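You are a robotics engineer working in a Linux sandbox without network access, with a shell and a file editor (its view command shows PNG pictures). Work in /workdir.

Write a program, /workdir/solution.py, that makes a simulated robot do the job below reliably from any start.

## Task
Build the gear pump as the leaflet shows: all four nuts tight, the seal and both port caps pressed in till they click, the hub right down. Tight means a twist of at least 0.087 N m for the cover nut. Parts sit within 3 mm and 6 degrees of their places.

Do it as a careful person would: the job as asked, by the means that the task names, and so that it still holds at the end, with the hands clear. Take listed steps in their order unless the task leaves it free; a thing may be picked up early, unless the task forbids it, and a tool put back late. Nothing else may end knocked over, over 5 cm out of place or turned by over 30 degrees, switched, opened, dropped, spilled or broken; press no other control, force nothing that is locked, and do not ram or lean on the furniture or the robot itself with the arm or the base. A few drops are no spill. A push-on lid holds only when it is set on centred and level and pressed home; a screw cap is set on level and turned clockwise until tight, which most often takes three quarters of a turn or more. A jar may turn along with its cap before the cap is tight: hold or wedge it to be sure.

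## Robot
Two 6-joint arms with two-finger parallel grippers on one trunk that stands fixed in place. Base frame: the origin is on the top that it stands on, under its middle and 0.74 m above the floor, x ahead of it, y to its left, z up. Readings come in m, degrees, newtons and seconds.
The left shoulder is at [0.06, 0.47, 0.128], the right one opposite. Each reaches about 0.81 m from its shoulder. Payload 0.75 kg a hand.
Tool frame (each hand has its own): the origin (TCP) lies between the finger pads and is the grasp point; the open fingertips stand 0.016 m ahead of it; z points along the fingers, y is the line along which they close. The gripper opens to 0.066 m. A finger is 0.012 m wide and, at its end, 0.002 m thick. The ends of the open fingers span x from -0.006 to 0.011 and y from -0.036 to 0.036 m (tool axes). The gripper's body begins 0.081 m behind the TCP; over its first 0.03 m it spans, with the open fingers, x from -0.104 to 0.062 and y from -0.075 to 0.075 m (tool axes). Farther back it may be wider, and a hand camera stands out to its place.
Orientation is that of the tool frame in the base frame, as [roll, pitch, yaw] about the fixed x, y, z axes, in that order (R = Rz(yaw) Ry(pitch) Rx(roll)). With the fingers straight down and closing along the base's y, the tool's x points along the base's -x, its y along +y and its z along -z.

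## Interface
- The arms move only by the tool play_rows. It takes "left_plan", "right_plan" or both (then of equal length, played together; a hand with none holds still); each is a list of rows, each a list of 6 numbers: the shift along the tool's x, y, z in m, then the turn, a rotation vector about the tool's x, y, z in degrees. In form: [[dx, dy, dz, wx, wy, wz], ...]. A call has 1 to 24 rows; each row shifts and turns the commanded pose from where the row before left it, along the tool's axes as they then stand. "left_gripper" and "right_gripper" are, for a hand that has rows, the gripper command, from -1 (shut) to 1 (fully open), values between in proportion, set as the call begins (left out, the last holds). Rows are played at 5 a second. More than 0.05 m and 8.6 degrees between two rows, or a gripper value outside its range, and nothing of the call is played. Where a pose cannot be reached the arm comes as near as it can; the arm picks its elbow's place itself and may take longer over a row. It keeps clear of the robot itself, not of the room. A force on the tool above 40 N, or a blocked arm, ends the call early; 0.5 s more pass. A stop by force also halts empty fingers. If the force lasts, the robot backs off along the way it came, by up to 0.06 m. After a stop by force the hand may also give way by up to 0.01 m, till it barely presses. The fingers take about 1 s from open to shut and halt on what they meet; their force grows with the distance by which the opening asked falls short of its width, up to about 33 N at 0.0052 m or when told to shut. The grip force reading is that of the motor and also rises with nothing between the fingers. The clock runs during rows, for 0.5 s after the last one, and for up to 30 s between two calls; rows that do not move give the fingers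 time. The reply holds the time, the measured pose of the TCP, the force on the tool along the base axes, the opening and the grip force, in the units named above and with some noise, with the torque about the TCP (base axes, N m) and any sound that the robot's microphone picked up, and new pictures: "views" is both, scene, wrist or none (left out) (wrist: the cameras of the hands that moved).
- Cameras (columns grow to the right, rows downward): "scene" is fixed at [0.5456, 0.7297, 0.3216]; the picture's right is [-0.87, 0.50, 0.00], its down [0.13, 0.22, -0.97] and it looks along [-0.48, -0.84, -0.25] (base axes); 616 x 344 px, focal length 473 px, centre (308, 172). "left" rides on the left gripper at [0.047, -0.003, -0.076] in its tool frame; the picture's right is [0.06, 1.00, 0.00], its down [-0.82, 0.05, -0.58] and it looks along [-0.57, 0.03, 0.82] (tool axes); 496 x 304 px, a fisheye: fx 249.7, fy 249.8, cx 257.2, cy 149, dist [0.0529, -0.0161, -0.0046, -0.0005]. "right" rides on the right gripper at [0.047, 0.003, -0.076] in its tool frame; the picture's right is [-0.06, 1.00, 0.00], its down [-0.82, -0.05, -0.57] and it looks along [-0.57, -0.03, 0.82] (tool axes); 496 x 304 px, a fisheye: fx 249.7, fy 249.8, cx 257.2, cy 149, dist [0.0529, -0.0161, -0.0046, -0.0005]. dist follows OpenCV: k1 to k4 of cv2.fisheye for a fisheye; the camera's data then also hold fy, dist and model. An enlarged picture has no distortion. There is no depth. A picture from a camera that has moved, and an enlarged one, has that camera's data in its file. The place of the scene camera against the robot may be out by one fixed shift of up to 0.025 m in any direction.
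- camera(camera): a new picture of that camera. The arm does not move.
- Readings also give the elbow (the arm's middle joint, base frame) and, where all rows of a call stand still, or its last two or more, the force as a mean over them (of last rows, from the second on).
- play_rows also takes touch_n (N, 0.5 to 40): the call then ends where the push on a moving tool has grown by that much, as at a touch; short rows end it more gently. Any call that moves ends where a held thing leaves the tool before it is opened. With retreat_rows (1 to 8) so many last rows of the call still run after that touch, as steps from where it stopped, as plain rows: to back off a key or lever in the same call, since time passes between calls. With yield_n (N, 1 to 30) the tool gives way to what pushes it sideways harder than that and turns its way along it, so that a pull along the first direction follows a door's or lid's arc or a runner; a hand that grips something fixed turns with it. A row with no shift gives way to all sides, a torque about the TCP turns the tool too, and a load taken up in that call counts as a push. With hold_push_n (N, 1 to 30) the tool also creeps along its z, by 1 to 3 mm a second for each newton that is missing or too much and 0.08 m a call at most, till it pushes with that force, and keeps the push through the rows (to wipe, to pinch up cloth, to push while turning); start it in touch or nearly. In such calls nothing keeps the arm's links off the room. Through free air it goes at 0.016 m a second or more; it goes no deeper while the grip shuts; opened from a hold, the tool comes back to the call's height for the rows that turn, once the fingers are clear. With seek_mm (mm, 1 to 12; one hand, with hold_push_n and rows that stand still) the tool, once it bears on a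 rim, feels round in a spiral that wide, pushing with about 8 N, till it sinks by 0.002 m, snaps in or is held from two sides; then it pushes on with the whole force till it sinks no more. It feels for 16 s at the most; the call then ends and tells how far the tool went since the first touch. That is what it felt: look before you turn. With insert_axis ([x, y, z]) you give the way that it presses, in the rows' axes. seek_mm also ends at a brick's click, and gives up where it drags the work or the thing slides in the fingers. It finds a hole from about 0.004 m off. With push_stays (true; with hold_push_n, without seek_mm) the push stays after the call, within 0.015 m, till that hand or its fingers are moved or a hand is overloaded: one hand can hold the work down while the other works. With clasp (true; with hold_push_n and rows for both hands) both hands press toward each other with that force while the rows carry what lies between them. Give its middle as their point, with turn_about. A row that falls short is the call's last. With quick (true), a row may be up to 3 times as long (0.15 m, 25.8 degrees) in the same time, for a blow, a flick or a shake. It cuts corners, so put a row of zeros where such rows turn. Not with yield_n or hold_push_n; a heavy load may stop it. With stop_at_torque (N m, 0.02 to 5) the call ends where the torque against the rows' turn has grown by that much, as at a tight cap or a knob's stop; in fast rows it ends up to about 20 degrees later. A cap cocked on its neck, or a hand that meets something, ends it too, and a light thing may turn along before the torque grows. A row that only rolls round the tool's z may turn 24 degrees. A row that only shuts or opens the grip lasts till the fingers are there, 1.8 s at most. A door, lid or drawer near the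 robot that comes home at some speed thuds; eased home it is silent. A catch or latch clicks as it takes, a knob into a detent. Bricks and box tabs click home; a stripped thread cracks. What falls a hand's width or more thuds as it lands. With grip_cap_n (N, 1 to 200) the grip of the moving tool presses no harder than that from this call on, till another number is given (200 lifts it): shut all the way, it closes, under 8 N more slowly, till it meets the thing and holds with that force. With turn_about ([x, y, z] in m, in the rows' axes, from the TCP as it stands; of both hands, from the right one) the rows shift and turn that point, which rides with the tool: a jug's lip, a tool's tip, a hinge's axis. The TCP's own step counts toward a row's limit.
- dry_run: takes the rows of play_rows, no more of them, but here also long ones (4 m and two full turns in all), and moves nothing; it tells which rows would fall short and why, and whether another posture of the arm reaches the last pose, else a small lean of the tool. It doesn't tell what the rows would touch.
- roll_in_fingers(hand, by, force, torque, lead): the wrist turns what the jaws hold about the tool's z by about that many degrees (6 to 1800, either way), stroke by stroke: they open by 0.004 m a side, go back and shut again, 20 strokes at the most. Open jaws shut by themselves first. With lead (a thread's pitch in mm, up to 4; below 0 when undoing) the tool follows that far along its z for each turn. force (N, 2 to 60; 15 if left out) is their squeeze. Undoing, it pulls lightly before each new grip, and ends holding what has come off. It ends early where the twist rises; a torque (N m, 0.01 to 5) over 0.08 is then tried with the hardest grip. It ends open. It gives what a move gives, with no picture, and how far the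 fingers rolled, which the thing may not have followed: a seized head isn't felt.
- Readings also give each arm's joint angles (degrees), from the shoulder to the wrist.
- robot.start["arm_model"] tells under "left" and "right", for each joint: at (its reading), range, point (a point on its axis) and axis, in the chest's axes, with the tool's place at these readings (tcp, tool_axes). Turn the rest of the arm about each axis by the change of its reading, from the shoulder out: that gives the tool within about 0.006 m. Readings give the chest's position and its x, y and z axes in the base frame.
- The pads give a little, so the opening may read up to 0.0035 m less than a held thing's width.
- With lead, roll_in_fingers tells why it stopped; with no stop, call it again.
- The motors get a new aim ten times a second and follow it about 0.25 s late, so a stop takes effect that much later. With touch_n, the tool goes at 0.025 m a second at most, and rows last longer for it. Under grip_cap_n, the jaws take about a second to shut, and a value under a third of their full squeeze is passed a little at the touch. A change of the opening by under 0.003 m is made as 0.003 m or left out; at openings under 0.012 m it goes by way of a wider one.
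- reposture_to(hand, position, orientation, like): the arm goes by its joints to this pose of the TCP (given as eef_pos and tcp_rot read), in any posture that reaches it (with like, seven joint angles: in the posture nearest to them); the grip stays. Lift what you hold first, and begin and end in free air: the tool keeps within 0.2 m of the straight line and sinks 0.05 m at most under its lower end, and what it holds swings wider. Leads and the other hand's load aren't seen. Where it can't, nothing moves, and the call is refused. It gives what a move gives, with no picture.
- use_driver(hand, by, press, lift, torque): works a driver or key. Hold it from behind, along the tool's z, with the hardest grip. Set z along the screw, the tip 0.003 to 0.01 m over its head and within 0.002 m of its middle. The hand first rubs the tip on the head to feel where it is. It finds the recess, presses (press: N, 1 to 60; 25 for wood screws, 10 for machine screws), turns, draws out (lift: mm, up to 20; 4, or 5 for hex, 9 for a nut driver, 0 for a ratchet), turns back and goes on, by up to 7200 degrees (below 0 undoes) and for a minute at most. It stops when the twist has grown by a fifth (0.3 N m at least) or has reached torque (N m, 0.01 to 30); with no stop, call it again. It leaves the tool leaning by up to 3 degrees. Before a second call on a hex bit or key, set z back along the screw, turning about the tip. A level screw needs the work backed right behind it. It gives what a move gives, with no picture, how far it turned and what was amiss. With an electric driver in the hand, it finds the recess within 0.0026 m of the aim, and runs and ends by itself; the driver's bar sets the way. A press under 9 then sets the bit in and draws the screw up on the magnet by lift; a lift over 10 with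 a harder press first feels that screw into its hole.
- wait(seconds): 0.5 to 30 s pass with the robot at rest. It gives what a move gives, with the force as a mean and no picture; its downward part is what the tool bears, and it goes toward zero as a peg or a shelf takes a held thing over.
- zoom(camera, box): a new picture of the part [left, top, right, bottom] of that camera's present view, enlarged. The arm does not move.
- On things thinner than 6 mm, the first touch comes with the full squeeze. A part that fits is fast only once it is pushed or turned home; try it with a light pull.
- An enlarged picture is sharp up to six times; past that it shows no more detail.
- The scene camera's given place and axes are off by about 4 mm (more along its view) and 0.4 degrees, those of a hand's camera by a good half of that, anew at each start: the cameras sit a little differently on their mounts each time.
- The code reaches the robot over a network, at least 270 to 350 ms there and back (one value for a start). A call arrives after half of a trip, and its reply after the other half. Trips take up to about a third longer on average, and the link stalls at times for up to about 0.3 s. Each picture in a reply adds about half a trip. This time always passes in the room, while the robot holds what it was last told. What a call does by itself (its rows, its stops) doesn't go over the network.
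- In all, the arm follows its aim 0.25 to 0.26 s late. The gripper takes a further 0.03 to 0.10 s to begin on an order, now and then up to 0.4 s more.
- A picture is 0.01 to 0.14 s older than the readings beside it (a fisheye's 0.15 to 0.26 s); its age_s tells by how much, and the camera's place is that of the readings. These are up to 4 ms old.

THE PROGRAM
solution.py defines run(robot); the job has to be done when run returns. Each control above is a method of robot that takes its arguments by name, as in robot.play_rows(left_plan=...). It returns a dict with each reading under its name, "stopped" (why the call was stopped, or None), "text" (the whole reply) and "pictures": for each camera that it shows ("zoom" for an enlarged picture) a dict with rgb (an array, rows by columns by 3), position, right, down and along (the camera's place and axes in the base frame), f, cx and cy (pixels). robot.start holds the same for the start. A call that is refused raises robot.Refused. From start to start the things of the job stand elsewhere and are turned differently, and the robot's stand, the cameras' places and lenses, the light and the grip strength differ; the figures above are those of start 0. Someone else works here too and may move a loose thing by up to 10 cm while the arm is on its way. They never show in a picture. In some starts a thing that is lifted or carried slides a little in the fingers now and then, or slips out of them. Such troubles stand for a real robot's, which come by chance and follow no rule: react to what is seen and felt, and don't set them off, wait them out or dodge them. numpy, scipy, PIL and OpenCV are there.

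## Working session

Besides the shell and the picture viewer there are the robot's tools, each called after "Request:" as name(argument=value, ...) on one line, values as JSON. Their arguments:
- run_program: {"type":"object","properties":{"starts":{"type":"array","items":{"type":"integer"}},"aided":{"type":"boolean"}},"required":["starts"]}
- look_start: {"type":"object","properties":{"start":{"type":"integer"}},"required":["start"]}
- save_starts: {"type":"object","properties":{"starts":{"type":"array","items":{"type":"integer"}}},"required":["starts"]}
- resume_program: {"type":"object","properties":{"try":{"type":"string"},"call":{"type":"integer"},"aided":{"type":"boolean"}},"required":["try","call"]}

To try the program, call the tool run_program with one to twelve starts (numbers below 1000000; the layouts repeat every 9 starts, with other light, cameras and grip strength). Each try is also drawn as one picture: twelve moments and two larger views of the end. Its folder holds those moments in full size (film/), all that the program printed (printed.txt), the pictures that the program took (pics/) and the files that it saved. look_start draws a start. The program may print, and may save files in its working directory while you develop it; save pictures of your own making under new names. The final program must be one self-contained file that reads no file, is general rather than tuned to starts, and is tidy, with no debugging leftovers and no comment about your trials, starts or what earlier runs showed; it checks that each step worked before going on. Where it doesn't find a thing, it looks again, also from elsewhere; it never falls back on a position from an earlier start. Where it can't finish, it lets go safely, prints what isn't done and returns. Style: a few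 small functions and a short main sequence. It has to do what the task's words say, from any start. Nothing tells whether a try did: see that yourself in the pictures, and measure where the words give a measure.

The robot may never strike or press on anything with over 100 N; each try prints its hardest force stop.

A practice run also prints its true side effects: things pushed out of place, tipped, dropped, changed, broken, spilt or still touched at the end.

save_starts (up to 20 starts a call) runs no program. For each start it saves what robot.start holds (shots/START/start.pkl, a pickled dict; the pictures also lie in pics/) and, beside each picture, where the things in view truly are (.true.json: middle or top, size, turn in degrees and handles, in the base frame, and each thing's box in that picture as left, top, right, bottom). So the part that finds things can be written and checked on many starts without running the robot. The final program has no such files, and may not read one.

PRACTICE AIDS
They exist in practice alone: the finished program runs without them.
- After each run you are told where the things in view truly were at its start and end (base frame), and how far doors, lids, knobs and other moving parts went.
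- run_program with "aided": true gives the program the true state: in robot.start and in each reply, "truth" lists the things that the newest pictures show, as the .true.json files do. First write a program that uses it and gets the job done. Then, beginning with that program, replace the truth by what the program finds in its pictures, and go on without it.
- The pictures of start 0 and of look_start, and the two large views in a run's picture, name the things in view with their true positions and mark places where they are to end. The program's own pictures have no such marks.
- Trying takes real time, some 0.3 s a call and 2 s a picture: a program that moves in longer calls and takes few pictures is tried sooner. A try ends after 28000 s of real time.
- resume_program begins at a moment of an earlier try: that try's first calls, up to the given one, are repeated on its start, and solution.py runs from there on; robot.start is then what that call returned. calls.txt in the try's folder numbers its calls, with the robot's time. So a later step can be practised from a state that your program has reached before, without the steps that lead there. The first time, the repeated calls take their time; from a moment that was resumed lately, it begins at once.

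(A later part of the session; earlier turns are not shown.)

```bash
cd /workdir && cat src/30_view* src/40_arm*
```

```text
# ---------------------------------------------------------------- seeing

def sample(image, pixels):
    pixels = pixels.astype(np.float32)
    return cv2.remap(image, pixels[..., 0], pixels[..., 1], cv2.INTER_LINEAR)


def gradients(rgb, blur):
    """The colour gradient's tensor, the level of its noise, and the edges' directions as doubled angles."""
    smooth = cv2.GaussianBlur(16 * np.sqrt(rgb.astype(np.float32)), (0, 0), blur)
    gx, gy = cv2.Sobel(smooth, -1, 1, 0) / 8, cv2.Sobel(smooth, -1, 0, 1) / 8
    xx, xy, yy = (gx * gx).sum(2), (2 * gx * gy).sum(2), (gy * gy).sum(2)
    noise = 1.5 + 4 * float(np.median(xx + yy))
    return np.dstack([xx, xy, yy]), noise, np.dstack([xx - yy, xy]) / (xx + yy + noise)[..., None]


class View:
    """An enlarged picture from a hand's camera, with the camera's pose and what stands in its way."""

    def __init__(self, picture, q, hand, screens):
        self.rgb, self.q, self.hand, self.screens = picture["rgb"], q, hand, list(screens)
        self.tool = self.camera = np.eye(4)
        self.focal, self.centre = picture["f"], np.array([picture["cx"], picture["cy"]]) - 0.5
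        self.tensor, self.noise, self.field = gradients(self.rgb, np.clip(self.focal / 900, 0.8, 1.6))

    def project(self, place, points):
        seen = apply(inv(self.camera) @ place, points)
        return self.focal * seen[..., :2] / seen[..., 2:].clip(min=1) + self.centre

    def scale(self, place):
        """Pixels per mm at that place."""
        return self.focal / max((inv(self.camera) @ place)[2, 3], 30)

    def shows(self, place, points):
        pixels = self.project(place, points)
        keep = ((pixels > 3) & (pixels < np.array(self.rgb.shape[1::-1]) - 4)).all(1)
        for screen, at in [(self.hand, self.tool), *self.screens]:
            keep[keep] = ~screen.hides(apply(inv(at), self.camera[:3, 3]), apply(inv(at) @ place, points[keep]))
        return keep

    def visible(self, shape, place):
        rows = shape.samples(apply(inv(place), self.camera[:3, 3]))
        return rows[self.shows(place, rows[:, :3])]

    def normals(self, place, rows):
        pixels = self.project(place, rows[:, :3])
        along = self.project(place, rows[:, :3] + 0.1 * rows[:, 3:]) - pixels
        return pixels, along[:, ::-1] * (1, -1) / (norm(along, axis=1)[:, None] + 1e-9)

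    def support(self, shape, place):
        """How well the picture bears out the shape at that place: about 0 for not at all, up to 1."""
        rows = self.visible(shape, place)
        if len(rows) < 12:
            return 0.0
        pixels, normal = self.normals(place, rows)
        return float((sample(self.field, pixels[None])[0] * doubled(normal)).sum(1).mean())

    def offsets(self, pixels, normal, width):
        """How far along each normal the picture's edges lie, and how much that counts."""
        steps = np.arange(-2.5 * width - 1, 2.5 * width + 1.01, 0.5)
        tensor = sample(self.tensor, pixels[:, None] + steps[:, None] * normal[:, None])
        across = (tensor * np.c_[normal[:, 0] ** 2, normal.prod(1), normal[:, 1] ** 2][:, None]).sum(2)
        strength = ((2 * across - tensor[..., 0] - tensor[..., 2]).clip(min=0)
                    / (tensor[..., 0] + tensor[..., 2] + self.noise))[:, 1:-1]
        ridge = cv2.blur(np.sqrt(across.clip(min=0)), (3, 1))
        before, here, after = ridge[:, :-2], ridge[:, 1:-1], ridge[:, 2:]
        peak = (here > before) & (here >= after)
        where = steps[1:-1] + peak * 0.25 * (before - after) / (before - 2 * here + after - 1e-9)
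        weight = peak * strength * here ** 0.5 * np.exp(-0.5 * (where / width) ** 2)
        total = weight.sum(1) + 1e-9
        return (weight * where).sum(1) / total, total / (total + 0.7)

    def fit(self, shape, place, spread, slack=1.0, about=None):
        """Fits the shape to the edges within slack mm, and gives its place and the picture's information matrix.

        The spread says how far each of the six numbers may be off, in the shape's own frame or in that of about.
        """
        about = place if about is None else about
        inside = inv(about) @ place
        shift, prior = np.zeros(6), np.diag(1 / np.square(spread, dtype=float))
        information = np.zeros((6, 6))
        for width in np.r_[np.geomspace(max(slack * self.scale(place), 1.2), 1.0, 9), 1.0, 1.0, 1.0]:
            now = about @ pose(*shift)
            rows = self.visible(shape, now @ inside)
            if len(rows) < 12:
                break
            pixels, normal = self.normals(now @ inside, rows)
            offset, weight = self.offsets(pixels, normal, width)
            slopes = np.stack([((self.project(now @ pose(*step) @ inside, rows[:, :3]) - pixels) * normal).sum(1) / 0.01
                               for step in 0.01 * np.eye(6)], 1)
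            weighted = slopes.T * weight / (width ** 2 + 3)
            information = weighted @ slopes
            shift += np.linalg.solve(information + prior, weighted @ offset - prior @ shift)
        return about @ pose(*shift) @ inside, information

    def search(self, shape, guesses, spread, reach, about=None, count=4):
        """Slides each guess by up to reach mm, fits the likeliest, and gives the best one's support and place.

        The guesses slide in the level plane, or in the x-y plane of about.
        """
        step = max(reach / 12, 0.4)
        blurred = cv2.GaussianBlur(self.field, (0, 0), max(0.6 * step * self.scale(guesses[0]), 0.5))
        ticks = np.arange(-reach, reach + 0.01, step)
        shifts = np.array([(x, y, 0) for x in ticks for y in ticks]) @ (np.eye(3) if about is None else about[:3, :3].T)
        leads = []
        for guess in guesses:
            rows = self.visible(shape, guess)
            if len(rows) >= 12:
                rows = rows[np.unique(np.linspace(0, len(rows) - 1, 160).astype(int))]
                pixels = self.project(np.eye(4), shifts[:, None] + apply(guess, rows[:, :3]))
                score = (sample(blurred, pixels) * doubled(self.normals(guess, rows)[1])).sum(2).mean(1)
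                leads.append((score.max(), pose(*shifts[score.argmax()]) @ guess))
        places = [self.fit(shape, place, spread, 2 * step, about)[0] for _, place in sorted(leads, key=first)[-count:]]
        return max([(self.support(shape, place), place) for place in places], key=first, default=(0.0, guesses[0]))


def doubled(normal):
    return np.c_[normal[:, 0] ** 2 - normal[:, 1] ** 2, 2 * normal[:, 0] * normal[:, 1]]


def sweep(views, shape, height, centre, reach, count=3):
    """The likeliest places of an upright shape at that height within reach of the centre, by its largest flat face."""
    cell = np.clip(shape.radius / 20, 0.35, 2.0)
    levels = shape.edges[:, 2]
    face = levels[(abs(levels[:, None] - levels) < 1.6).dot(norm(shape.edges[:, :2], axis=1) ** 2).argmax()]
    rows = shape.edges[abs(levels - face) < 1.6]
    ticks = np.arange(-reach - shape.radius, reach + shape.radius, cell)
    grid = np.dstack([*np.meshgrid(ticks + centre[0], ticks + centre[1]), np.full((len(ticks),) * 2, height + face)])
    total, weights = 0, 1e-9
    for view in views:
        shown = view.shows(np.eye(4), grid.reshape(-1, 3)).reshape(grid.shape[:2])
        nearness = 316 / norm(grid - view.camera[:3, 3], axis=2)
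        weight = cv2.erode(shown.astype(np.float32), np.ones((5, 5))) * nearness ** 4
        smooth = cv2.GaussianBlur(view.rgb, (0, 0), max(0.4 * cell * view.scale(pose(*centre[:2], height)), 0.3))
        total = total + gradients(sample(smooth, view.project(np.eye(4), grid)), 0.7)[2] * weight[..., None]
        weights = weights + weight
    field = cv2.GaussianBlur((total / weights[..., None]).astype(np.float32), (0, 0), 0.8)
    half = int(shape.radius / cell) + 2
    best, turns = np.full(grid.shape[:2], -1.0), np.zeros(grid.shape[:2])
    for turn in np.arange(0, max(shape.period, 1), 4):
        kernel = np.zeros((2 * half + 1, 2 * half + 1, 2), np.float32)
        spots = np.rint(apply(pose(wz=turn), rows[:, :3]) / cell).astype(int) + half
        np.add.at(kernel, (spots[:, 1], spots[:, 0]), doubled(apply(pose(wz=turn + 90), rows[:, 3:])) / len(rows))
        score = sum(cv2.filter2D(field[..., k], -1, kernel[..., k], borderType=cv2.BORDER_CONSTANT) for k in (0, 1))
        turns[score > best] = turn
        best = np.maximum(best, score)
    found = []
    for _ in range(count):
        spot = np.unravel_index(best.argmax(), best.shape)
        found.append((best[spot], pose(*grid[spot][:2], height, wz=turns[spot])))
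        best[norm(grid - grid[spot], axis=2) < 0.6 * shape.radius] = -1
    return found


# ---------------------------------------------------------------- moving

SAFE_Z = 120.0
STIFFNESS = np.array([0.75, 5.3, 4.3, 0.2, 1.2, 0.2])
LAG = np.array([[-0.3, -1.7, -0.9, 0.1, 0.0, -0.3], [0.3, -0.35, -0.3, 0.1, 0.0, 0.35]])
RUN_UP = np.array([0.6, 0.8, 1.0, 0.0, -1.8, 1.5])
JOINTS = [0, 1, 3, 4, 5, 6]


def downward(x, y, z, azimuth, lean=0):
    """The tool pointing down with its fingertips at that point, its x axis at that azimuth, and leaning that way."""
    return pose(x, y, z, wz=azimuth) @ pose(wy=lean) @ pose(z=TIP, wx=180)


def rows_between(tools):
    return [(unpose(inv(a) @ b) / [1000, 1000, 1000, 1, 1, 1]).tolist() for a, b in zip(tools, tools[1:])]


class Arm:
    """One arm. Its readings are corrected by a calibration, and its commands allow for the joints' lag."""

    def __init__(self, robot, side):
        self.robot, self.side = robot, side
        self.sign = 1 if side == "left" else -1
        self.facing = 90 * self.sign
        start = robot.start
        model, chest = start["arm_model"][side], frame(start["chest axes"], start["chest position"])
        self.q = self.goal = self.aim = self.rest = np.array(model["at"])[JOINTS]
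        self.limits = np.array(model["range"])[JOINTS]
        self.pivots = apply(chest, np.array(model["point"])[JOINTS] * 1000)
        self.axes = np.array(model["axis"])[JOINTS] @ chest[:3, :3].T
        self.axes /= norm(self.axes, axis=1)[:, None]
        self.rest_tool = chest @ frame(model["tool_axes"], model["tcp"])
        self.lens = {key: value for key, value in start["pictures"][side].items() if key != "rgb"}
        camera = frame([self.lens[axis] for axis in ("right", "down", "along")], self.lens["position"])
        self.given_mount = self.mount = inv(self.rest_tool) @ camera
        self.offset, self.lift = np.zeros(6), 0.0
        self.way, self.trim = np.full(6, 0.5), np.zeros(6)
        self.sightings, self.places = [], {}
        self.command, self.clicked, self.turned = 1.0, False, 0
        self.part = self.held = self.last_seen = None
        self.bumps = []
        self.read(start)

    def forward(self, q):
        """The tool's pose at these joint angles, and its change with each of them."""
        chain, axes, pivots = np.eye(4), [], []
        for axis, pivot, angle in zip(self.axes, self.pivots, q - self.rest):
            axes.append(chain[:3, :3] @ axis)
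            pivots.append(apply(chain, pivot))
            chain = chain @ pose(*pivot, *axis * angle) @ pose(*-pivot)
        tool = chain @ self.rest_tool
        return tool, np.vstack([np.radians(np.cross(axes, tool[:3, 3] - pivots)).T, np.transpose(axes)])

    def inverse(self, tool, q):
        q = np.array(q, float)
        for _ in range(40):
            now, slopes = self.forward(q)
            step = np.linalg.lstsq(slopes, np.r_[tool[:3, 3] - now[:3, 3], unpose(tool @ inv(now))[3:]], rcond=1e-4)[0]
            q += step / max(1, abs(step).max() / 25)
            if abs(step).max() < 1e-3:
                break
        q[5] = wrap(q[5])
        return q

    def joints_for(self, tool):
        return self.inverse(pose(z=-self.lift) @ tool, self.q + self.offset) - self.offset

    def true_pose(self, q):
        return pose(z=self.lift) @ self.forward(q + self.offset)[0]

    @property
    def tool(self):
        return self.true_pose(self.q)

    def lag(self, q):
        """How far the command has to lead each joint, going the way it last went."""
        reach = norm((self.forward(q)[0][:3, 3] - self.pivots[1])[:2])
        return (LAG[0] + self.way * (LAG[1] - LAG[0])) * [1, reach / 490, 1, 1, 1, 1] + self.trim

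    def read(self, reply):
        self.reply = reply
        turn = Rotation.from_euler("xyz", reply[f"{self.side}_tcp_rot"], degrees=True).as_matrix()
        angles = np.array(reply[f"{self.side}_joint angles"])[JOINTS]
        self.q = self.inverse(frame(turn.T, reply[f"{self.side}_eef_pos"]), angles)
        self.opening = 1000 * reply[f"{self.side}_gripper_width"]

    def resync(self):
        """Makes the robot's own command a known one again, where the tool now is."""
        self.goal, self.way = self.q, np.full(6, 0.5)
        self.aim = self.q + self.lag(self.q)
        tool = self.forward(self.aim)[0]
        try:
            self.read(self.robot.reposture_to(
                hand=self.side, position=(tool[:3, 3] / 1000).tolist(), like=np.insert(self.aim, 2, 0).tolist(),
                orientation=Rotation.from_matrix(tool[:3, :3]).as_euler("xyz", degrees=True).tolist()))
        except self.robot.Refused:
            self.aim = self.q

    def send(self, rows, opening=None, **options):
        if opening is not None:
            self.command = float(np.clip(2 * opening / OPEN - 1, -1, 1))
        self.read(self.robot.play_rows(**{f"{self.side}_plan": rows, f"{self.side}_gripper": self.command}, **options))
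        heard = self.reply.get("heard", "")
        self.clicked = "snap" in heard or self.clicked and "pop" not in heard
        reason = self.reply["stopped"] or "out of reach" in self.reply["text"] and "out of reach"
        if reason or self.lost():
            self.resync()
            if self.lost():
                reason, self.last_seen, self.part = f"the {self.part.name} slipped out", self.tool @ self.held, None
            raise Trouble(f"the {self.side} arm had to stop: {reason}")

    def lost(self):
        return self.part is not None and self.opening < self.part.width - 4.5

    def play(self, aims, opening=None):
        """Plays one row to each of these commanded joint angles, and more to the first if a push has to ease off."""
        aims = [*np.linspace(self.aim, aims[0], 2 + int(abs(aims[0] - self.aim).sum() / 4))[1:-1], *aims]
        for start in range(0, len(aims), 24):
            self.send(rows_between([self.forward(q)[0] for q in [self.aim, *aims[start:start + 24]]]), opening)
            self.aim = aims[start:start + 24][-1]

    def grip(self, opening, force=200):
        self.send([[0] * 6], opening, grip_cap_n=force)

    def roll(self, by):
        """Turns the last joint alone, clockwise as seen from behind the hand."""
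        count = int(np.ceil(abs(by) / 23))
        self.send([[0, 0, 0, 0, 0, by / count]] * count + [[0] * 6])
        change = np.r_[np.zeros(5), by * np.sign(self.axes[5] @ self.rest_tool[:3, 2])]
        self.aim, self.goal = self.aim + change, self.goal + change

    def course(self, end, pace):
        """The commands that take the tool on a straight line to these joint angles, easing in and out."""
        start, self.goal = self.goal, end
        self.way = np.where(abs(end - start) > 0.15, end > start, self.way)
        a, b = self.forward(start)[0], self.forward(end)[0]
        turn = max(norm(unpose(inv(a) @ b)[3:]), abs(end[5] - start[5]) + abs(end[0] - start[0]))
        count = int(np.ceil(1.35 * max(norm(b[:3, 3] - a[:3, 3]) / pace, turn / 8))) + 1
        time = np.arange(1, count + 1) / count
        aims = []
        for share in time - 0.3 * np.sin(2 * np.pi * time) / (2 * np.pi):
            q = start + share * (end - start)
            tool = self.forward(q)[0]
            tool[:3, 3] = a[:3, 3] + share * (b[:3, 3] - a[:3, 3])
            q = self.inverse(tool, q)
            aims.append(q + self.lag(q))
        return aims

    def move(self, *tools, pace=30.0, push=0.0, opening=None):
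        """Goes through these poses at pace mm a row, and at the last presses down with push newtons."""
        aims = [aim for tool in tools for aim in self.course(self.joints_for(tool), pace)]
        give = np.degrees(self.forward(self.goal)[1][2]) / 1000 / STIFFNESS
        aims += [aims[-1] - force * give for force in np.linspace(0, push, 1 + int(push / 3))]
        self.play(aims, opening)

    def miss(self, tool):
        """How far the fingertips, or the foot of what they hold, are from their place at this pose."""
        return apply(self.tool - tool, self.held[:3, 3] if self.part else (0, 0, TIP))

    def reading(self, name):
        """The upward part of a force or a torque."""
        return self.reply[f"{self.side}_{name}"][2]

    def placing(self, seat, height=0.0):
        """The tool's pose that puts the held part that high above the seat."""
        return seat @ pose(z=height) @ inv(self.held)

    def height_over(self, seat):
        return (inv(seat) @ self.tool @ self.held)[2, 3]

    def arrive(self, tool, tolerance=0.7):
        """Comes down to the pose with every joint moving the same way each time, till it is met closely."""
        goal, trim = self.joints_for(tool), self.trim
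        for attempt in range(6):
            aims = self.course(goal - RUN_UP, 15) + self.course(goal, 2.5)
            self.play(aims + aims[-1:])
            if norm(self.miss(tool) * (1, 1, 0.5)) < tolerance * (1 + attempt / 5):
                return
            self.trim = self.trim + 0.6 * (goal - self.q).clip(-0.8, 0.8)
        if norm(self.miss(tool)) > 3:
            self.trim = trim

    def route(self, tool):
        """The poses that lead up, across in front of the trunk and down to that one."""
        height = SAFE_Z + (max(self.held[2, 3], TIP) if self.part else TIP)
        here, there = [pose(z=max(height - end[2, 3], 0)) @ end for end in (self.tool, tool)]
        stops = [here] if here[2, 3] > self.tool[2, 3] + 1 else []
        back, front = sorted((here, there), key=lambda end: end[0, 3])
        if back[0, 3] < 100 and front[0, 3] - back[0, 3] > 40:
            stops.append(pose(x=0.8 * (front[0, 3] - back[0, 3])) @ back)
        if there[2, 3] > tool[2, 3] + 1:
            stops.append(there)
        return [*stops, tool]

    def travel(self, tool, opening=None):
        self.move(*self.route(tool), opening=opening)

    def reaches(self, tools, room):
        """Whether the arm gets through these poses, with that much room round the last, without meeting the robot."""
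        tools = [*tools, *(pose(x, y) @ tools[-1] for x, y in four(room, room))]
        aims = np.array([self.joints_for(tool) for tool in tools])
        if (aims < self.limits[:, 0] + 4).any() or (aims > self.limits[:, 1] - 4).any() or (aims[:, 4] < 12).any():
            return False
        rows = rows_between([self.forward(q)[0] for q in [self.aim, *aims]])
        return "short" not in self.robot.dry_run(**{f"{self.side}_plan": rows})["text"]

    def bench(self, x, y):
        """The bench's height there, going by the nearest fixed thing."""
        shape = min(self.places, key=lambda shape: norm(self.places[shape][:2, 3] - (x, y)))
        return self.places[shape][2, 3] - (FIXTURE_Z if shape is FIXTURE else 0)

    def look(self, place, radius, screens=()):
        """An enlarged picture of what lies within radius mm of that place."""
        seen = inv(self.tool @ self.mount) @ place[:, 3]
        half = min(radius / seen[2], 0.7)
        corners = np.array([seen[:2] / seen[2] + np.multiply(side, half) for side in four(1, 1)])
        lens = self.lens
        matrix = np.array([[lens["f"], 0, lens["cx"]], [0, lens["fy"], lens["cy"]], [0, 0, 1]])
        pixels = cv2.fisheye.distortPoints(corners[None], matrix, np.array(lens["dist"], float))[0]
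        low, high = np.sort(pixels, 0)[1].clip(0, (470, 280)), np.sort(pixels, 0)[2].clip(24, (496, 304))
        picture = self.robot.zoom(camera=self.side, box=[int(v) for v in (*low, *high)])["pictures"]["zoom"]
        return self.update(View(picture, self.q, fingers(self.opening)[1], screens))

    def update(self, view):
        """Places a view's camera by the present calibration."""
        view.tool = self.true_pose(view.q)
        view.camera = view.tool @ self.mount
        return view

    def note(self, view, shape, place, information):
        """Keeps a sighting of a fixed thing (of the fingers, if the shape is None) and calibrates anew."""
        variance = inv(information + 1e-4 * np.eye(6)) + np.diag(np.square([0.15, 0.15, 0.2, 0.12, 0.12, 0.08]))
        self.sightings.append((view.q, shape, inv(view.camera) @ place, np.linalg.cholesky(inv(variance)).T))
        if shape:
            self.places.setdefault(shape, level(place))
        self.calibrate()

    def calibrate(self):
        """Finds the joints' offsets, the camera's mount and the fixed things' places that explain all sightings."""
        things = list(self.places)
        heights = [FIXTURE_Z if shape is FIXTURE else 0 for shape in things]

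        def misfit(x):
            self.offset, self.mount, self.lift = x[:6], self.given_mount @ pose(*x[6:12]), x[12]
            spots = x[13:].reshape(-1, 4)
            self.places = {shape: pose(*spot[:3], wz=spot[3]) for shape, spot in zip(things, spots)}
            rows = [x[:13] / np.repeat([3, 2.5, 0.3, 4], [6, 3, 3, 1]), (spots[:, 2] - heights) / 2.5]
            for q, shape, seen, weight in self.sightings:
                expected = inv(self.true_pose(q)) @ self.places[shape] if shape else np.eye(4)
                rows.append(weight @ unpose(inv(self.mount @ seen) @ expected))
            return np.concatenate(rows)

        guess = [self.offset, unpose(inv(self.given_mount) @ self.mount), [self.lift]]
        x = np.concatenate(guess + [[*place[:3, 3], yaw(place)] for place in self.places.values()])
        for _ in range(2):
            rest = misfit(x)
            slopes = np.stack([misfit(x + step) - rest for step in 0.01 * np.eye(len(x))], 1) / 0.01
            step = np.zeros(len(x))
            for robust in (0, 0.25, 0.25, 0.25):
                weighted = slopes.T / np.sqrt(1 + robust * (rest + slopes @ step) ** 2)
                step = -np.linalg.solve(weighted @ slopes, weighted @ rest)
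            x = x + step
        self.misfit = misfit(x)
```

```bash
cd /workdir && cat src/50_survey* src/60_pick*
```

```text
# ---------------------------------------------------------------- finding the fixed things

LOOSE = [6, 6, 6, 4, 4, 4]
BENCH = [(140, 280), (140, 120), (140, -20), (20, 200), (20, 70), (280, 230), (280, 70), (20, 280), (230, -80)]
TRAYS = {"left": [NUT_TRAY], "right": [GEAR_TRAY, CAP_TRAY]}


def look_down(arm, x, y, radius=230):
    """A picture of the bench round that spot, from high up."""
    arm.travel(downward(np.clip(x, 140, 300), arm.sign * np.clip(arm.sign * y + 50, 30, 330), 220, arm.facing), OPEN)
    return arm.look(pose(x, y), radius)


def find_fingers(arm, views):
    for view in views:
        shape, bare = fingers(arm.opening)[0], view.hand
        arm.update(view).hand = shape
        place, information = view.fit(shape, view.tool, [4, 4, 4, 0.2, 0.2, 0.2], 4)
        if view.support(shape, place) > 0.75:
            arm.note(view, None, place, information)
        view.hand = bare
    return any(shape is None for _, shape, _, _ in arm.sightings)


def find_fixture(arm, views):
    """Finds the fixture with the arm still uncalibrated, and calibrates on it from close by."""
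    fits = []
    for view in views:
        for _, guess in sweep([arm.update(view)], FIXTURE, FIXTURE_Z, view.tool[:2, 3], 200, 2):
            guesses = variants(guess, range(-6, 7, 2), (-8, 0, 8))
            fits.append((*view.search(FIXTURE, guesses, [9, 9, 12, 5, 5, 5], 15), view))
    support, place, view = max(fits, key=first)
    if support < 0.5:
        return False
    arm.note(view, FIXTURE, *view.fit(FIXTURE, place @ pose(wz=wrap(yaw(place), 180) - yaw(place)), LOOSE))
    arm.travel(downward(*arm.places[FIXTURE][:2, 3], SAFE_Z, arm.facing - 40) @ pose(x=25))
    for turn, height in (-40, 82), (40, 78), (0, 78), (0, 40):
        arm.arrive(arm.places[FIXTURE] @ downward(0, 0, height, arm.facing + turn) @ pose(x=20), 3)
        view = arm.look(arm.places[FIXTURE], 90)
        support, place = view.search(FIXTURE, variants(arm.places[FIXTURE], range(-4, 5, 2), (-4, 0, 4)), LOOSE, 10)
        if support < 0.5:
            return False
        arm.note(view, FIXTURE, *view.fit(FIXTURE, place, LOOSE))
    return True


def find_tray(arm, shape, views):
    """Looks from close by where the tray seems to be, and keeps its place if it is there with its contents."""
    for _, guess in sweep([arm.update(view) for view in views], shape, 0, (130, 170 * arm.sign), 230, 3):
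        x, y = guess[:2, 3]
        tool = downward(x, y + arm.sign * (shape.radius - 35), SAFE_Z + 0.3 * shape.radius, arm.facing)
        arm.travel(pose(z=8) @ tool)
        arm.arrive(tool, 3)
        view = arm.look(guess, shape.radius + 25)
        support, place = view.search(shape, variants(guess, np.arange(-4.5, 5, 1.5), (-4, 0, 4)), LOOSE, 10, count=8)
        contents, place = max(((np.mean([view.support(thing, way @ slot) for thing, slot in SLOTS[shape]]), way)
                               for way in variants(place, (0, 180))), key=first)
        if support > 0.5 and contents > 0.2:
            arm.note(view, shape, *view.fit(shape, place, LOOSE))
            return True
    return False


def survey(arm):
    """Calibrates the arm, and finds the fixture and the trays that it serves."""
    arm.resync()
    views, wanted = [], TRAYS[arm.side]
    for spots in BENCH[:3], BENCH[3:]:
        views += [look_down(arm, x, arm.sign * y) for x, y in spots]
        if find_fingers(arm, views[-len(spots):]) and find_fixture(arm, views):
            wanted = [shape for shape in wanted if not find_tray(arm, shape, views)]
            if not wanted:
                return
    raise Trouble(f"the {arm.side} camera found no fixture or no tray")
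# ---------------------------------------------------------------- finding and taking the parts

ROUND = range(0, 360, 15)


@dataclass(eq=False)
class Part:
    """A kind of part, with its width between the fingers and the height of their tips above its foot."""
    name: str
    shape: Shape
    width: float
    tips: float
    sure: float             # the support at which a picture is taken to show it
    grips: tuple = ROUND    # the directions that the tool's x may take in the part's frame
    leans: tuple = (0, -14, 14, -26, 26)
    rests: tuple = (0,)     # the heights above the bench at which it may be found
    pad: float = 3.0        # where along the tool's x it is held
    play: float = 0.0       # by how much it is turned when it does not go in
    squeeze: float = 200.0
    hue: int = None         # its strongest colour channel, if it is reddish or blue
    fallen: object = None   # the same thing lying on its side

    @property
    def large(self):
        return self.width > 50


def grasp(part, place, grip, height=0.0):
    """The tool's pose for that turn and lean, or that high above it."""
    return place @ downward(0, 0, part.tips + height, *grip) @ pose(x=-part.pad)


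def look_at(arm, shape, place, margin=12, screens=()):
    return arm.look(place @ pose(z=shape.top / 2), max(shape.radius, shape.top / 2) + margin, screens)


def at_height(view, shape, place, height):
    """The place at that height where the shape's top would show in the same spot of the picture."""
    sight = apply(place, (0, 0, shape.top)) - view.camera[:3, 3]
    return pose(*sight * (height - place[2, 3]) / sight[2]) @ place


def on_fixture(arm, place):
    return norm((place - arm.places[FIXTURE])[:2, 3]) < 60


def coloured(view, part, place):
    """Whether what shows at that place has the part's colour, if it has one."""
    if part.hue is None:
        return True
    colour = np.median(sample(view.rgb, view.project(place, part.shape.edges[None, :, :3] * (0.8, 0.8, 1)))[0], 0)
    return colour[part.hue] > max(1.45 * colour[2 - part.hue], colour[1])


def recognise_slab(view, shape, guess, reach):
    """Finds a layer of the pump, which may lie askew on something, and tells it from the other layers."""
    guesses = variants(guess, np.arange(-6, 7, 1.5), (-3, 0, 3))
    support, place = view.search(shape, guesses, [3, 3, 3, 0.2, 0.2, 8], reach)
    if support < 0.88:
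        tilts = [pose(wy=tilt) for tilt in range(-24, 25, 8)] + [pose(wx=tilt) for tilt in (-15, -7, 7, 15)]
        guesses = [way @ tilt for way in variants(guess, (-3, 0, 3), (-6, 0, 6)) for tilt in tilts]
        askew = view.search(shape, guesses, [3, 3, 5, 6, 6, 4], reach, count=8)
        support, place = askew if askew[0] > support + 0.05 else (support, place)
    rivals = [view.support(rival, way) for rival in (PLATE, CASE, COVER) if rival is not shape
              for way in variants(place, (0, 180), [shape.top - rival.top])]
    return support * (support > max(rivals)), place


def recognise_small(view, shape, guess, reach, heights):
    """Finds an upright part at the height of the guess or at one of the others."""
    heights = [guess[2, 3]] + [height for height in heights if abs(height - guess[2, 3]) > 3]
    turns = range(0, 360, 5) if shape is HUB else (-9, -3, 3, 9) if shape.period else (0,)
    spread = [3, 3, 0.4, 0.2, 0.2, 8]
    support, place = max((view.search(shape, variants(at_height(view, shape, guess, height), turns), spread, reach)
                          for height in heights), key=first)
    if shape is HUB:
        place = max(variants(place, (0, 120, 240)), key=lambda way: view.support(HUB_FLAT, way))
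    return support, place


def recognise(arm, view, part, guess, reach):
    """The support for the part within reach of the guess, and its place."""
    if part.large:
        support, place = recognise_slab(view, part.shape, guess, reach)
    else:
        heights = [] if on_fixture(arm, guess) else np.add(part.rests, arm.bench(*guess[:2, 3]))
        support, place = recognise_small(view, part.shape, guess, reach, heights)
    return support * coloured(view, part, place), place


def spot(arm, view, part, centre, radius):
    """The places where a picture from high up shows the part, the clearest first."""
    floor, leads, places = arm.bench(*centre), [], []
    for rest in part.rests:
        leads += sweep([view], part.shape, floor + rest, centre, radius, 3 if part.large else 6)
    for _, guess in sorted(leads, key=first, reverse=True)[:4 if part.large else 8]:
        support, place = recognise(arm, view, part, guess, 5)
        apart = all(norm((place - other)[:2, 3]) > 8 for _, other in places)
        if support > part.sure and apart and not on_fixture(arm, place):
            places.append((support, place))
    return [place for _, place in sorted(places, key=first, reverse=True)]


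def lookouts(arm, part):
    """The middles and radii of the pictures in which to look for the part, the likeliest first."""
    hints = [] if arm.last_seen is None else [arm.last_seen[:2, 3]]
    if part.shape is NUT:
        hints += [apply(arm.places[NUT_TRAY], (10, y, 0))[:2] for y in (-47, 47)]
    if part.width > 25:
        return [(centre, 230) for centre in hints + [(x, arm.sign * y) for x, y in BENCH]]
    tiles = [np.array([x, arm.sign * y]) for x in range(-10, 360, 120) for y in range(-80, 410, 120)]
    tiles.sort(key=lambda tile: min((norm(tile - hint) for hint in hints), default=0))
    return [(centre, 75) for centre in hints + tiles]


def leads(job, arm, part):
    """Places where the part may be, each with the way it lies. It looks round only as far as it has to."""
    if arm.last_seen is None and job.slots.get(part.shape):
        tray_shape, slot = job.slots[part.shape].pop(0)
        arm.last_seen = arm.places[tray_shape] @ slot
        yield part, arm.last_seen
    for centre, radius in lookouts(arm, part):
        for _ in range(3):
            view, seen = look_down(arm, *centre, radius), False
            for kind in filter(None, (part, part.fallen)):
                for place in spot(arm, view, kind, centre, radius):
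                    seen = True
                    yield kind, place
            if not seen:
                break


def rod(place, top, radius):
    """An obstacle: the pose of its top, its half sizes, and the radius by which it reaches beyond them."""
    return place @ pose(z=top), (0, 0), radius


def box(place, top, shape):
    return place @ pose(z=top), shape.edges[:, :2].max(0) - 6, 6


def gap(points, obstacle):
    """How far those of the points that are no higher than the obstacle stay clear of it."""
    top, half, radius = obstacle
    points = apply(inv(top), points)
    return np.min(norm((abs(points[points[:, 2] < 1, :2]) - half).clip(min=0), axis=1) - radius, initial=9)


def obstacles(job, arm, view, place):
    """What stands near a part, leaving out what it lies on or in."""
    base = arm.places[FIXTURE]
    found = [box(at, -11 if shape is FIXTURE else shape.top, shape) for shape, at in arm.places.items()]
    found += [rod(base @ pose(x, y), STUD_TOP, 4) for x, y in STUDS]
    found += [box(at, shape.top, shape) for shape, at in job.screens(arm)[1:]]
    if NUT_TRAY in arm.places:
        tray_place = arm.places[NUT_TRAY]
        found += [rod(tray_place @ pose(side * x, y), top, radius) for x, y in PEGS for side in (1, -1)
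                  for radius, top in ((5.3 - 0.7 * side, 16), (2.7, 23))]
        found += [rod(other, shape.top, shape.radius) for shape, least in ((NUT, 0.7), (FALLEN_NUT, 0.55))
                  for score, other in sweep([view], shape, tray_place[2, 3] + 8, place[:2, 3], 22) if score > least]
    return arm.bumps + [obstacle for obstacle in found if gap([(*place[:2, 3], -20)], obstacle) > 0]


def clearance(tool, opening, others):
    """The least gap between the hand and these obstacles."""
    corners = np.array([finger(opening, side, up) for side in (1, -1) for up in (*range(0, 20, 2), *range(20, 80, 5))])
    body = [(x, y, -81) for x in np.linspace(-104, 62, 14) for y in np.linspace(-75, 75, 13)]
    points = apply(tool, np.vstack([*np.vstack(np.linspace(corners[:, :2], corners[:, 2:], 7)), body]))
    return min([9.0] + [gap(points, obstacle) for obstacle in others])


def choose_grip(arm, part, place, seat, opening, others):
    """The turn and lean of the tool that suit the part's place and its seat best, of those that the arm can take."""
    options = []
    for grip in ((turn, lean) for turn in part.grips for lean in part.leans):
        swing = abs(wrap(yaw(place) + grip[0] - arm.facing))
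        swing += abs(wrap(yaw(seat) + grip[0] - arm.facing, part.shape.period or 1))
        free = clearance(grasp(part, place, grip), opening, others)
        cost = swing + 2.5 * abs(grip[1]) + 80 * max(2.5 - free, 0)
        if free > -5:
            options += [(cost, grip, 7), (cost + 75, grip, 3)]
    return next((grip for _, grip, room in sorted(options)[:80]
                 if arm.reaches(arm.route(grasp(part, place, grip)), room)), None)


def squared(held, part):
    """The part's place in the fingers once they have centred it and lie flat on it."""
    upright = pose(wx=180) @ held
    lean = np.degrees(np.arctan2(upright[0, 2], upright[2, 2]))
    turn = yaw(pose(wy=-lean) @ upright)
    if part.grips is not ROUND:
        turn = min((-grip for grip in part.grips), key=lambda way: abs(wrap(way - turn)))
    return pose(wx=180) @ pose(upright[0, 3], 0, upright[2, 3], wy=lean) @ pose(wz=turn)


def approach(job, arm, part, guess, seat, opening):
    """Looks at the guess from above, then from close by. Gives the tool's pose for taking the part, and its place."""
    shape, over = part.shape, part.shape.top - part.tips + 3
    grip = choose_grip(arm, part, guess, seat, opening, [])
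    if grip is None:
        return None
    arm.travel(grasp(part, guess, grip, over + 22), OPEN)
    view = look_at(arm, shape, guess, 24)
    support, place = recognise(arm, view, part, guess, 10)
    grip = support > part.sure and choose_grip(arm, part, place, seat, opening, obstacles(job, arm, view, place))
    if not grip:
        return None
    arm.move(grasp(part, place, grip, over + 14), opening=opening)
    arm.arrive(grasp(part, place, grip, over), 1.0)
    support, place = look_at(arm, shape, place).search(shape, [place], [2, 2, 0.4, 0.2, 0.2, 3], 3)
    return (grasp(part, place, grip), place) if support > 0.8 * part.sure else None


def pick(job, arm, part, guess, seat):
    """Takes the part if it is near the guess, in a grip that suits the seat."""
    opening = min(part.width + (7 if 9 < part.width < 11 else 12), OPEN)
    tool, place = approach(job, arm, part, guess, seat, opening) or (None, None)
    if tool is None:
        return False
    arm.last_seen = place
    if part.tips < 0 and place[2, 3] < arm.bench(*place[:2, 3]) + 5:
        tool = pose(z=0.5 - part.tips) @ tool
    arm.move(tool, pace=3)
    if arm.miss(tool)[2] > 2:
        arm.move(tool, push=3)
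    if arm.miss(tool)[2] > 2.5 - min(part.tips, 0) / 2:
        arm.bumps += [rod(level(arm.tool @ pose(3.5, side * (opening / 2 + 1), TIP)), 3, 4) for side in (1, -1)]
    else:
        arm.grip(0, part.squeeze)
        if -3.5 < arm.opening - part.width < 1.5:
            arm.part, arm.held, arm.clicked = part, squared(inv(arm.tool) @ place, part), False
            arm.move(pose(z=25) @ tool, pace=4)
            return True
        arm.grip(opening)
    arm.move(pose(z=part.shape.top - part.tips + 5) @ tool, pace=5)
    return False


def rise(arm):
    arm.move(pose(z=max(SAFE_Z - 5 + TIP - arm.tool[2, 3], 10)) @ arm.true_pose(arm.goal), pace=8)


def let_go(arm):
    width, arm.part = arm.part.width, None
    arm.grip(min(width + 8, OPEN))


def put_down(arm, tool):
    """Lowers what the hand holds to that pose, where it rests on the bench, and leaves it there."""
    arm.travel(pose(z=25) @ tool)
    arm.move(tool, pace=2)
    let_go(arm)
    rise(arm)


def stand_up(arm):
    """Turns a nut that lay on its side over so far that it settles on its end, on the free bench by the fixture."""
    x, y, _ = apply(arm.places[FIXTURE], (52, 97 * arm.sign, 0))
    middle, floor = apply(arm.held, (0, 0, 5)), arm.bench(x, y)
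    tool = downward(x, y, 0, 0, 38)
    put_down(arm, pose(*((x, y, floor + 6.5) - apply(tool, middle))) @ tool)
    return pose(x, y, floor)


def fetch(job, arm, part, seat):
    """Finds and takes the part, unless the hand has it. One that lies on its side is stood up first."""
    for _ in range(4):
        if not arm.part and not any(pick(job, arm, kind, guess, seat) for kind, guess in leads(job, arm, part)):
            break
        if arm.part is part:
            return
        arm.last_seen = stand_up(arm)
    raise Trouble(f"no {part.name} could be found and taken")
```

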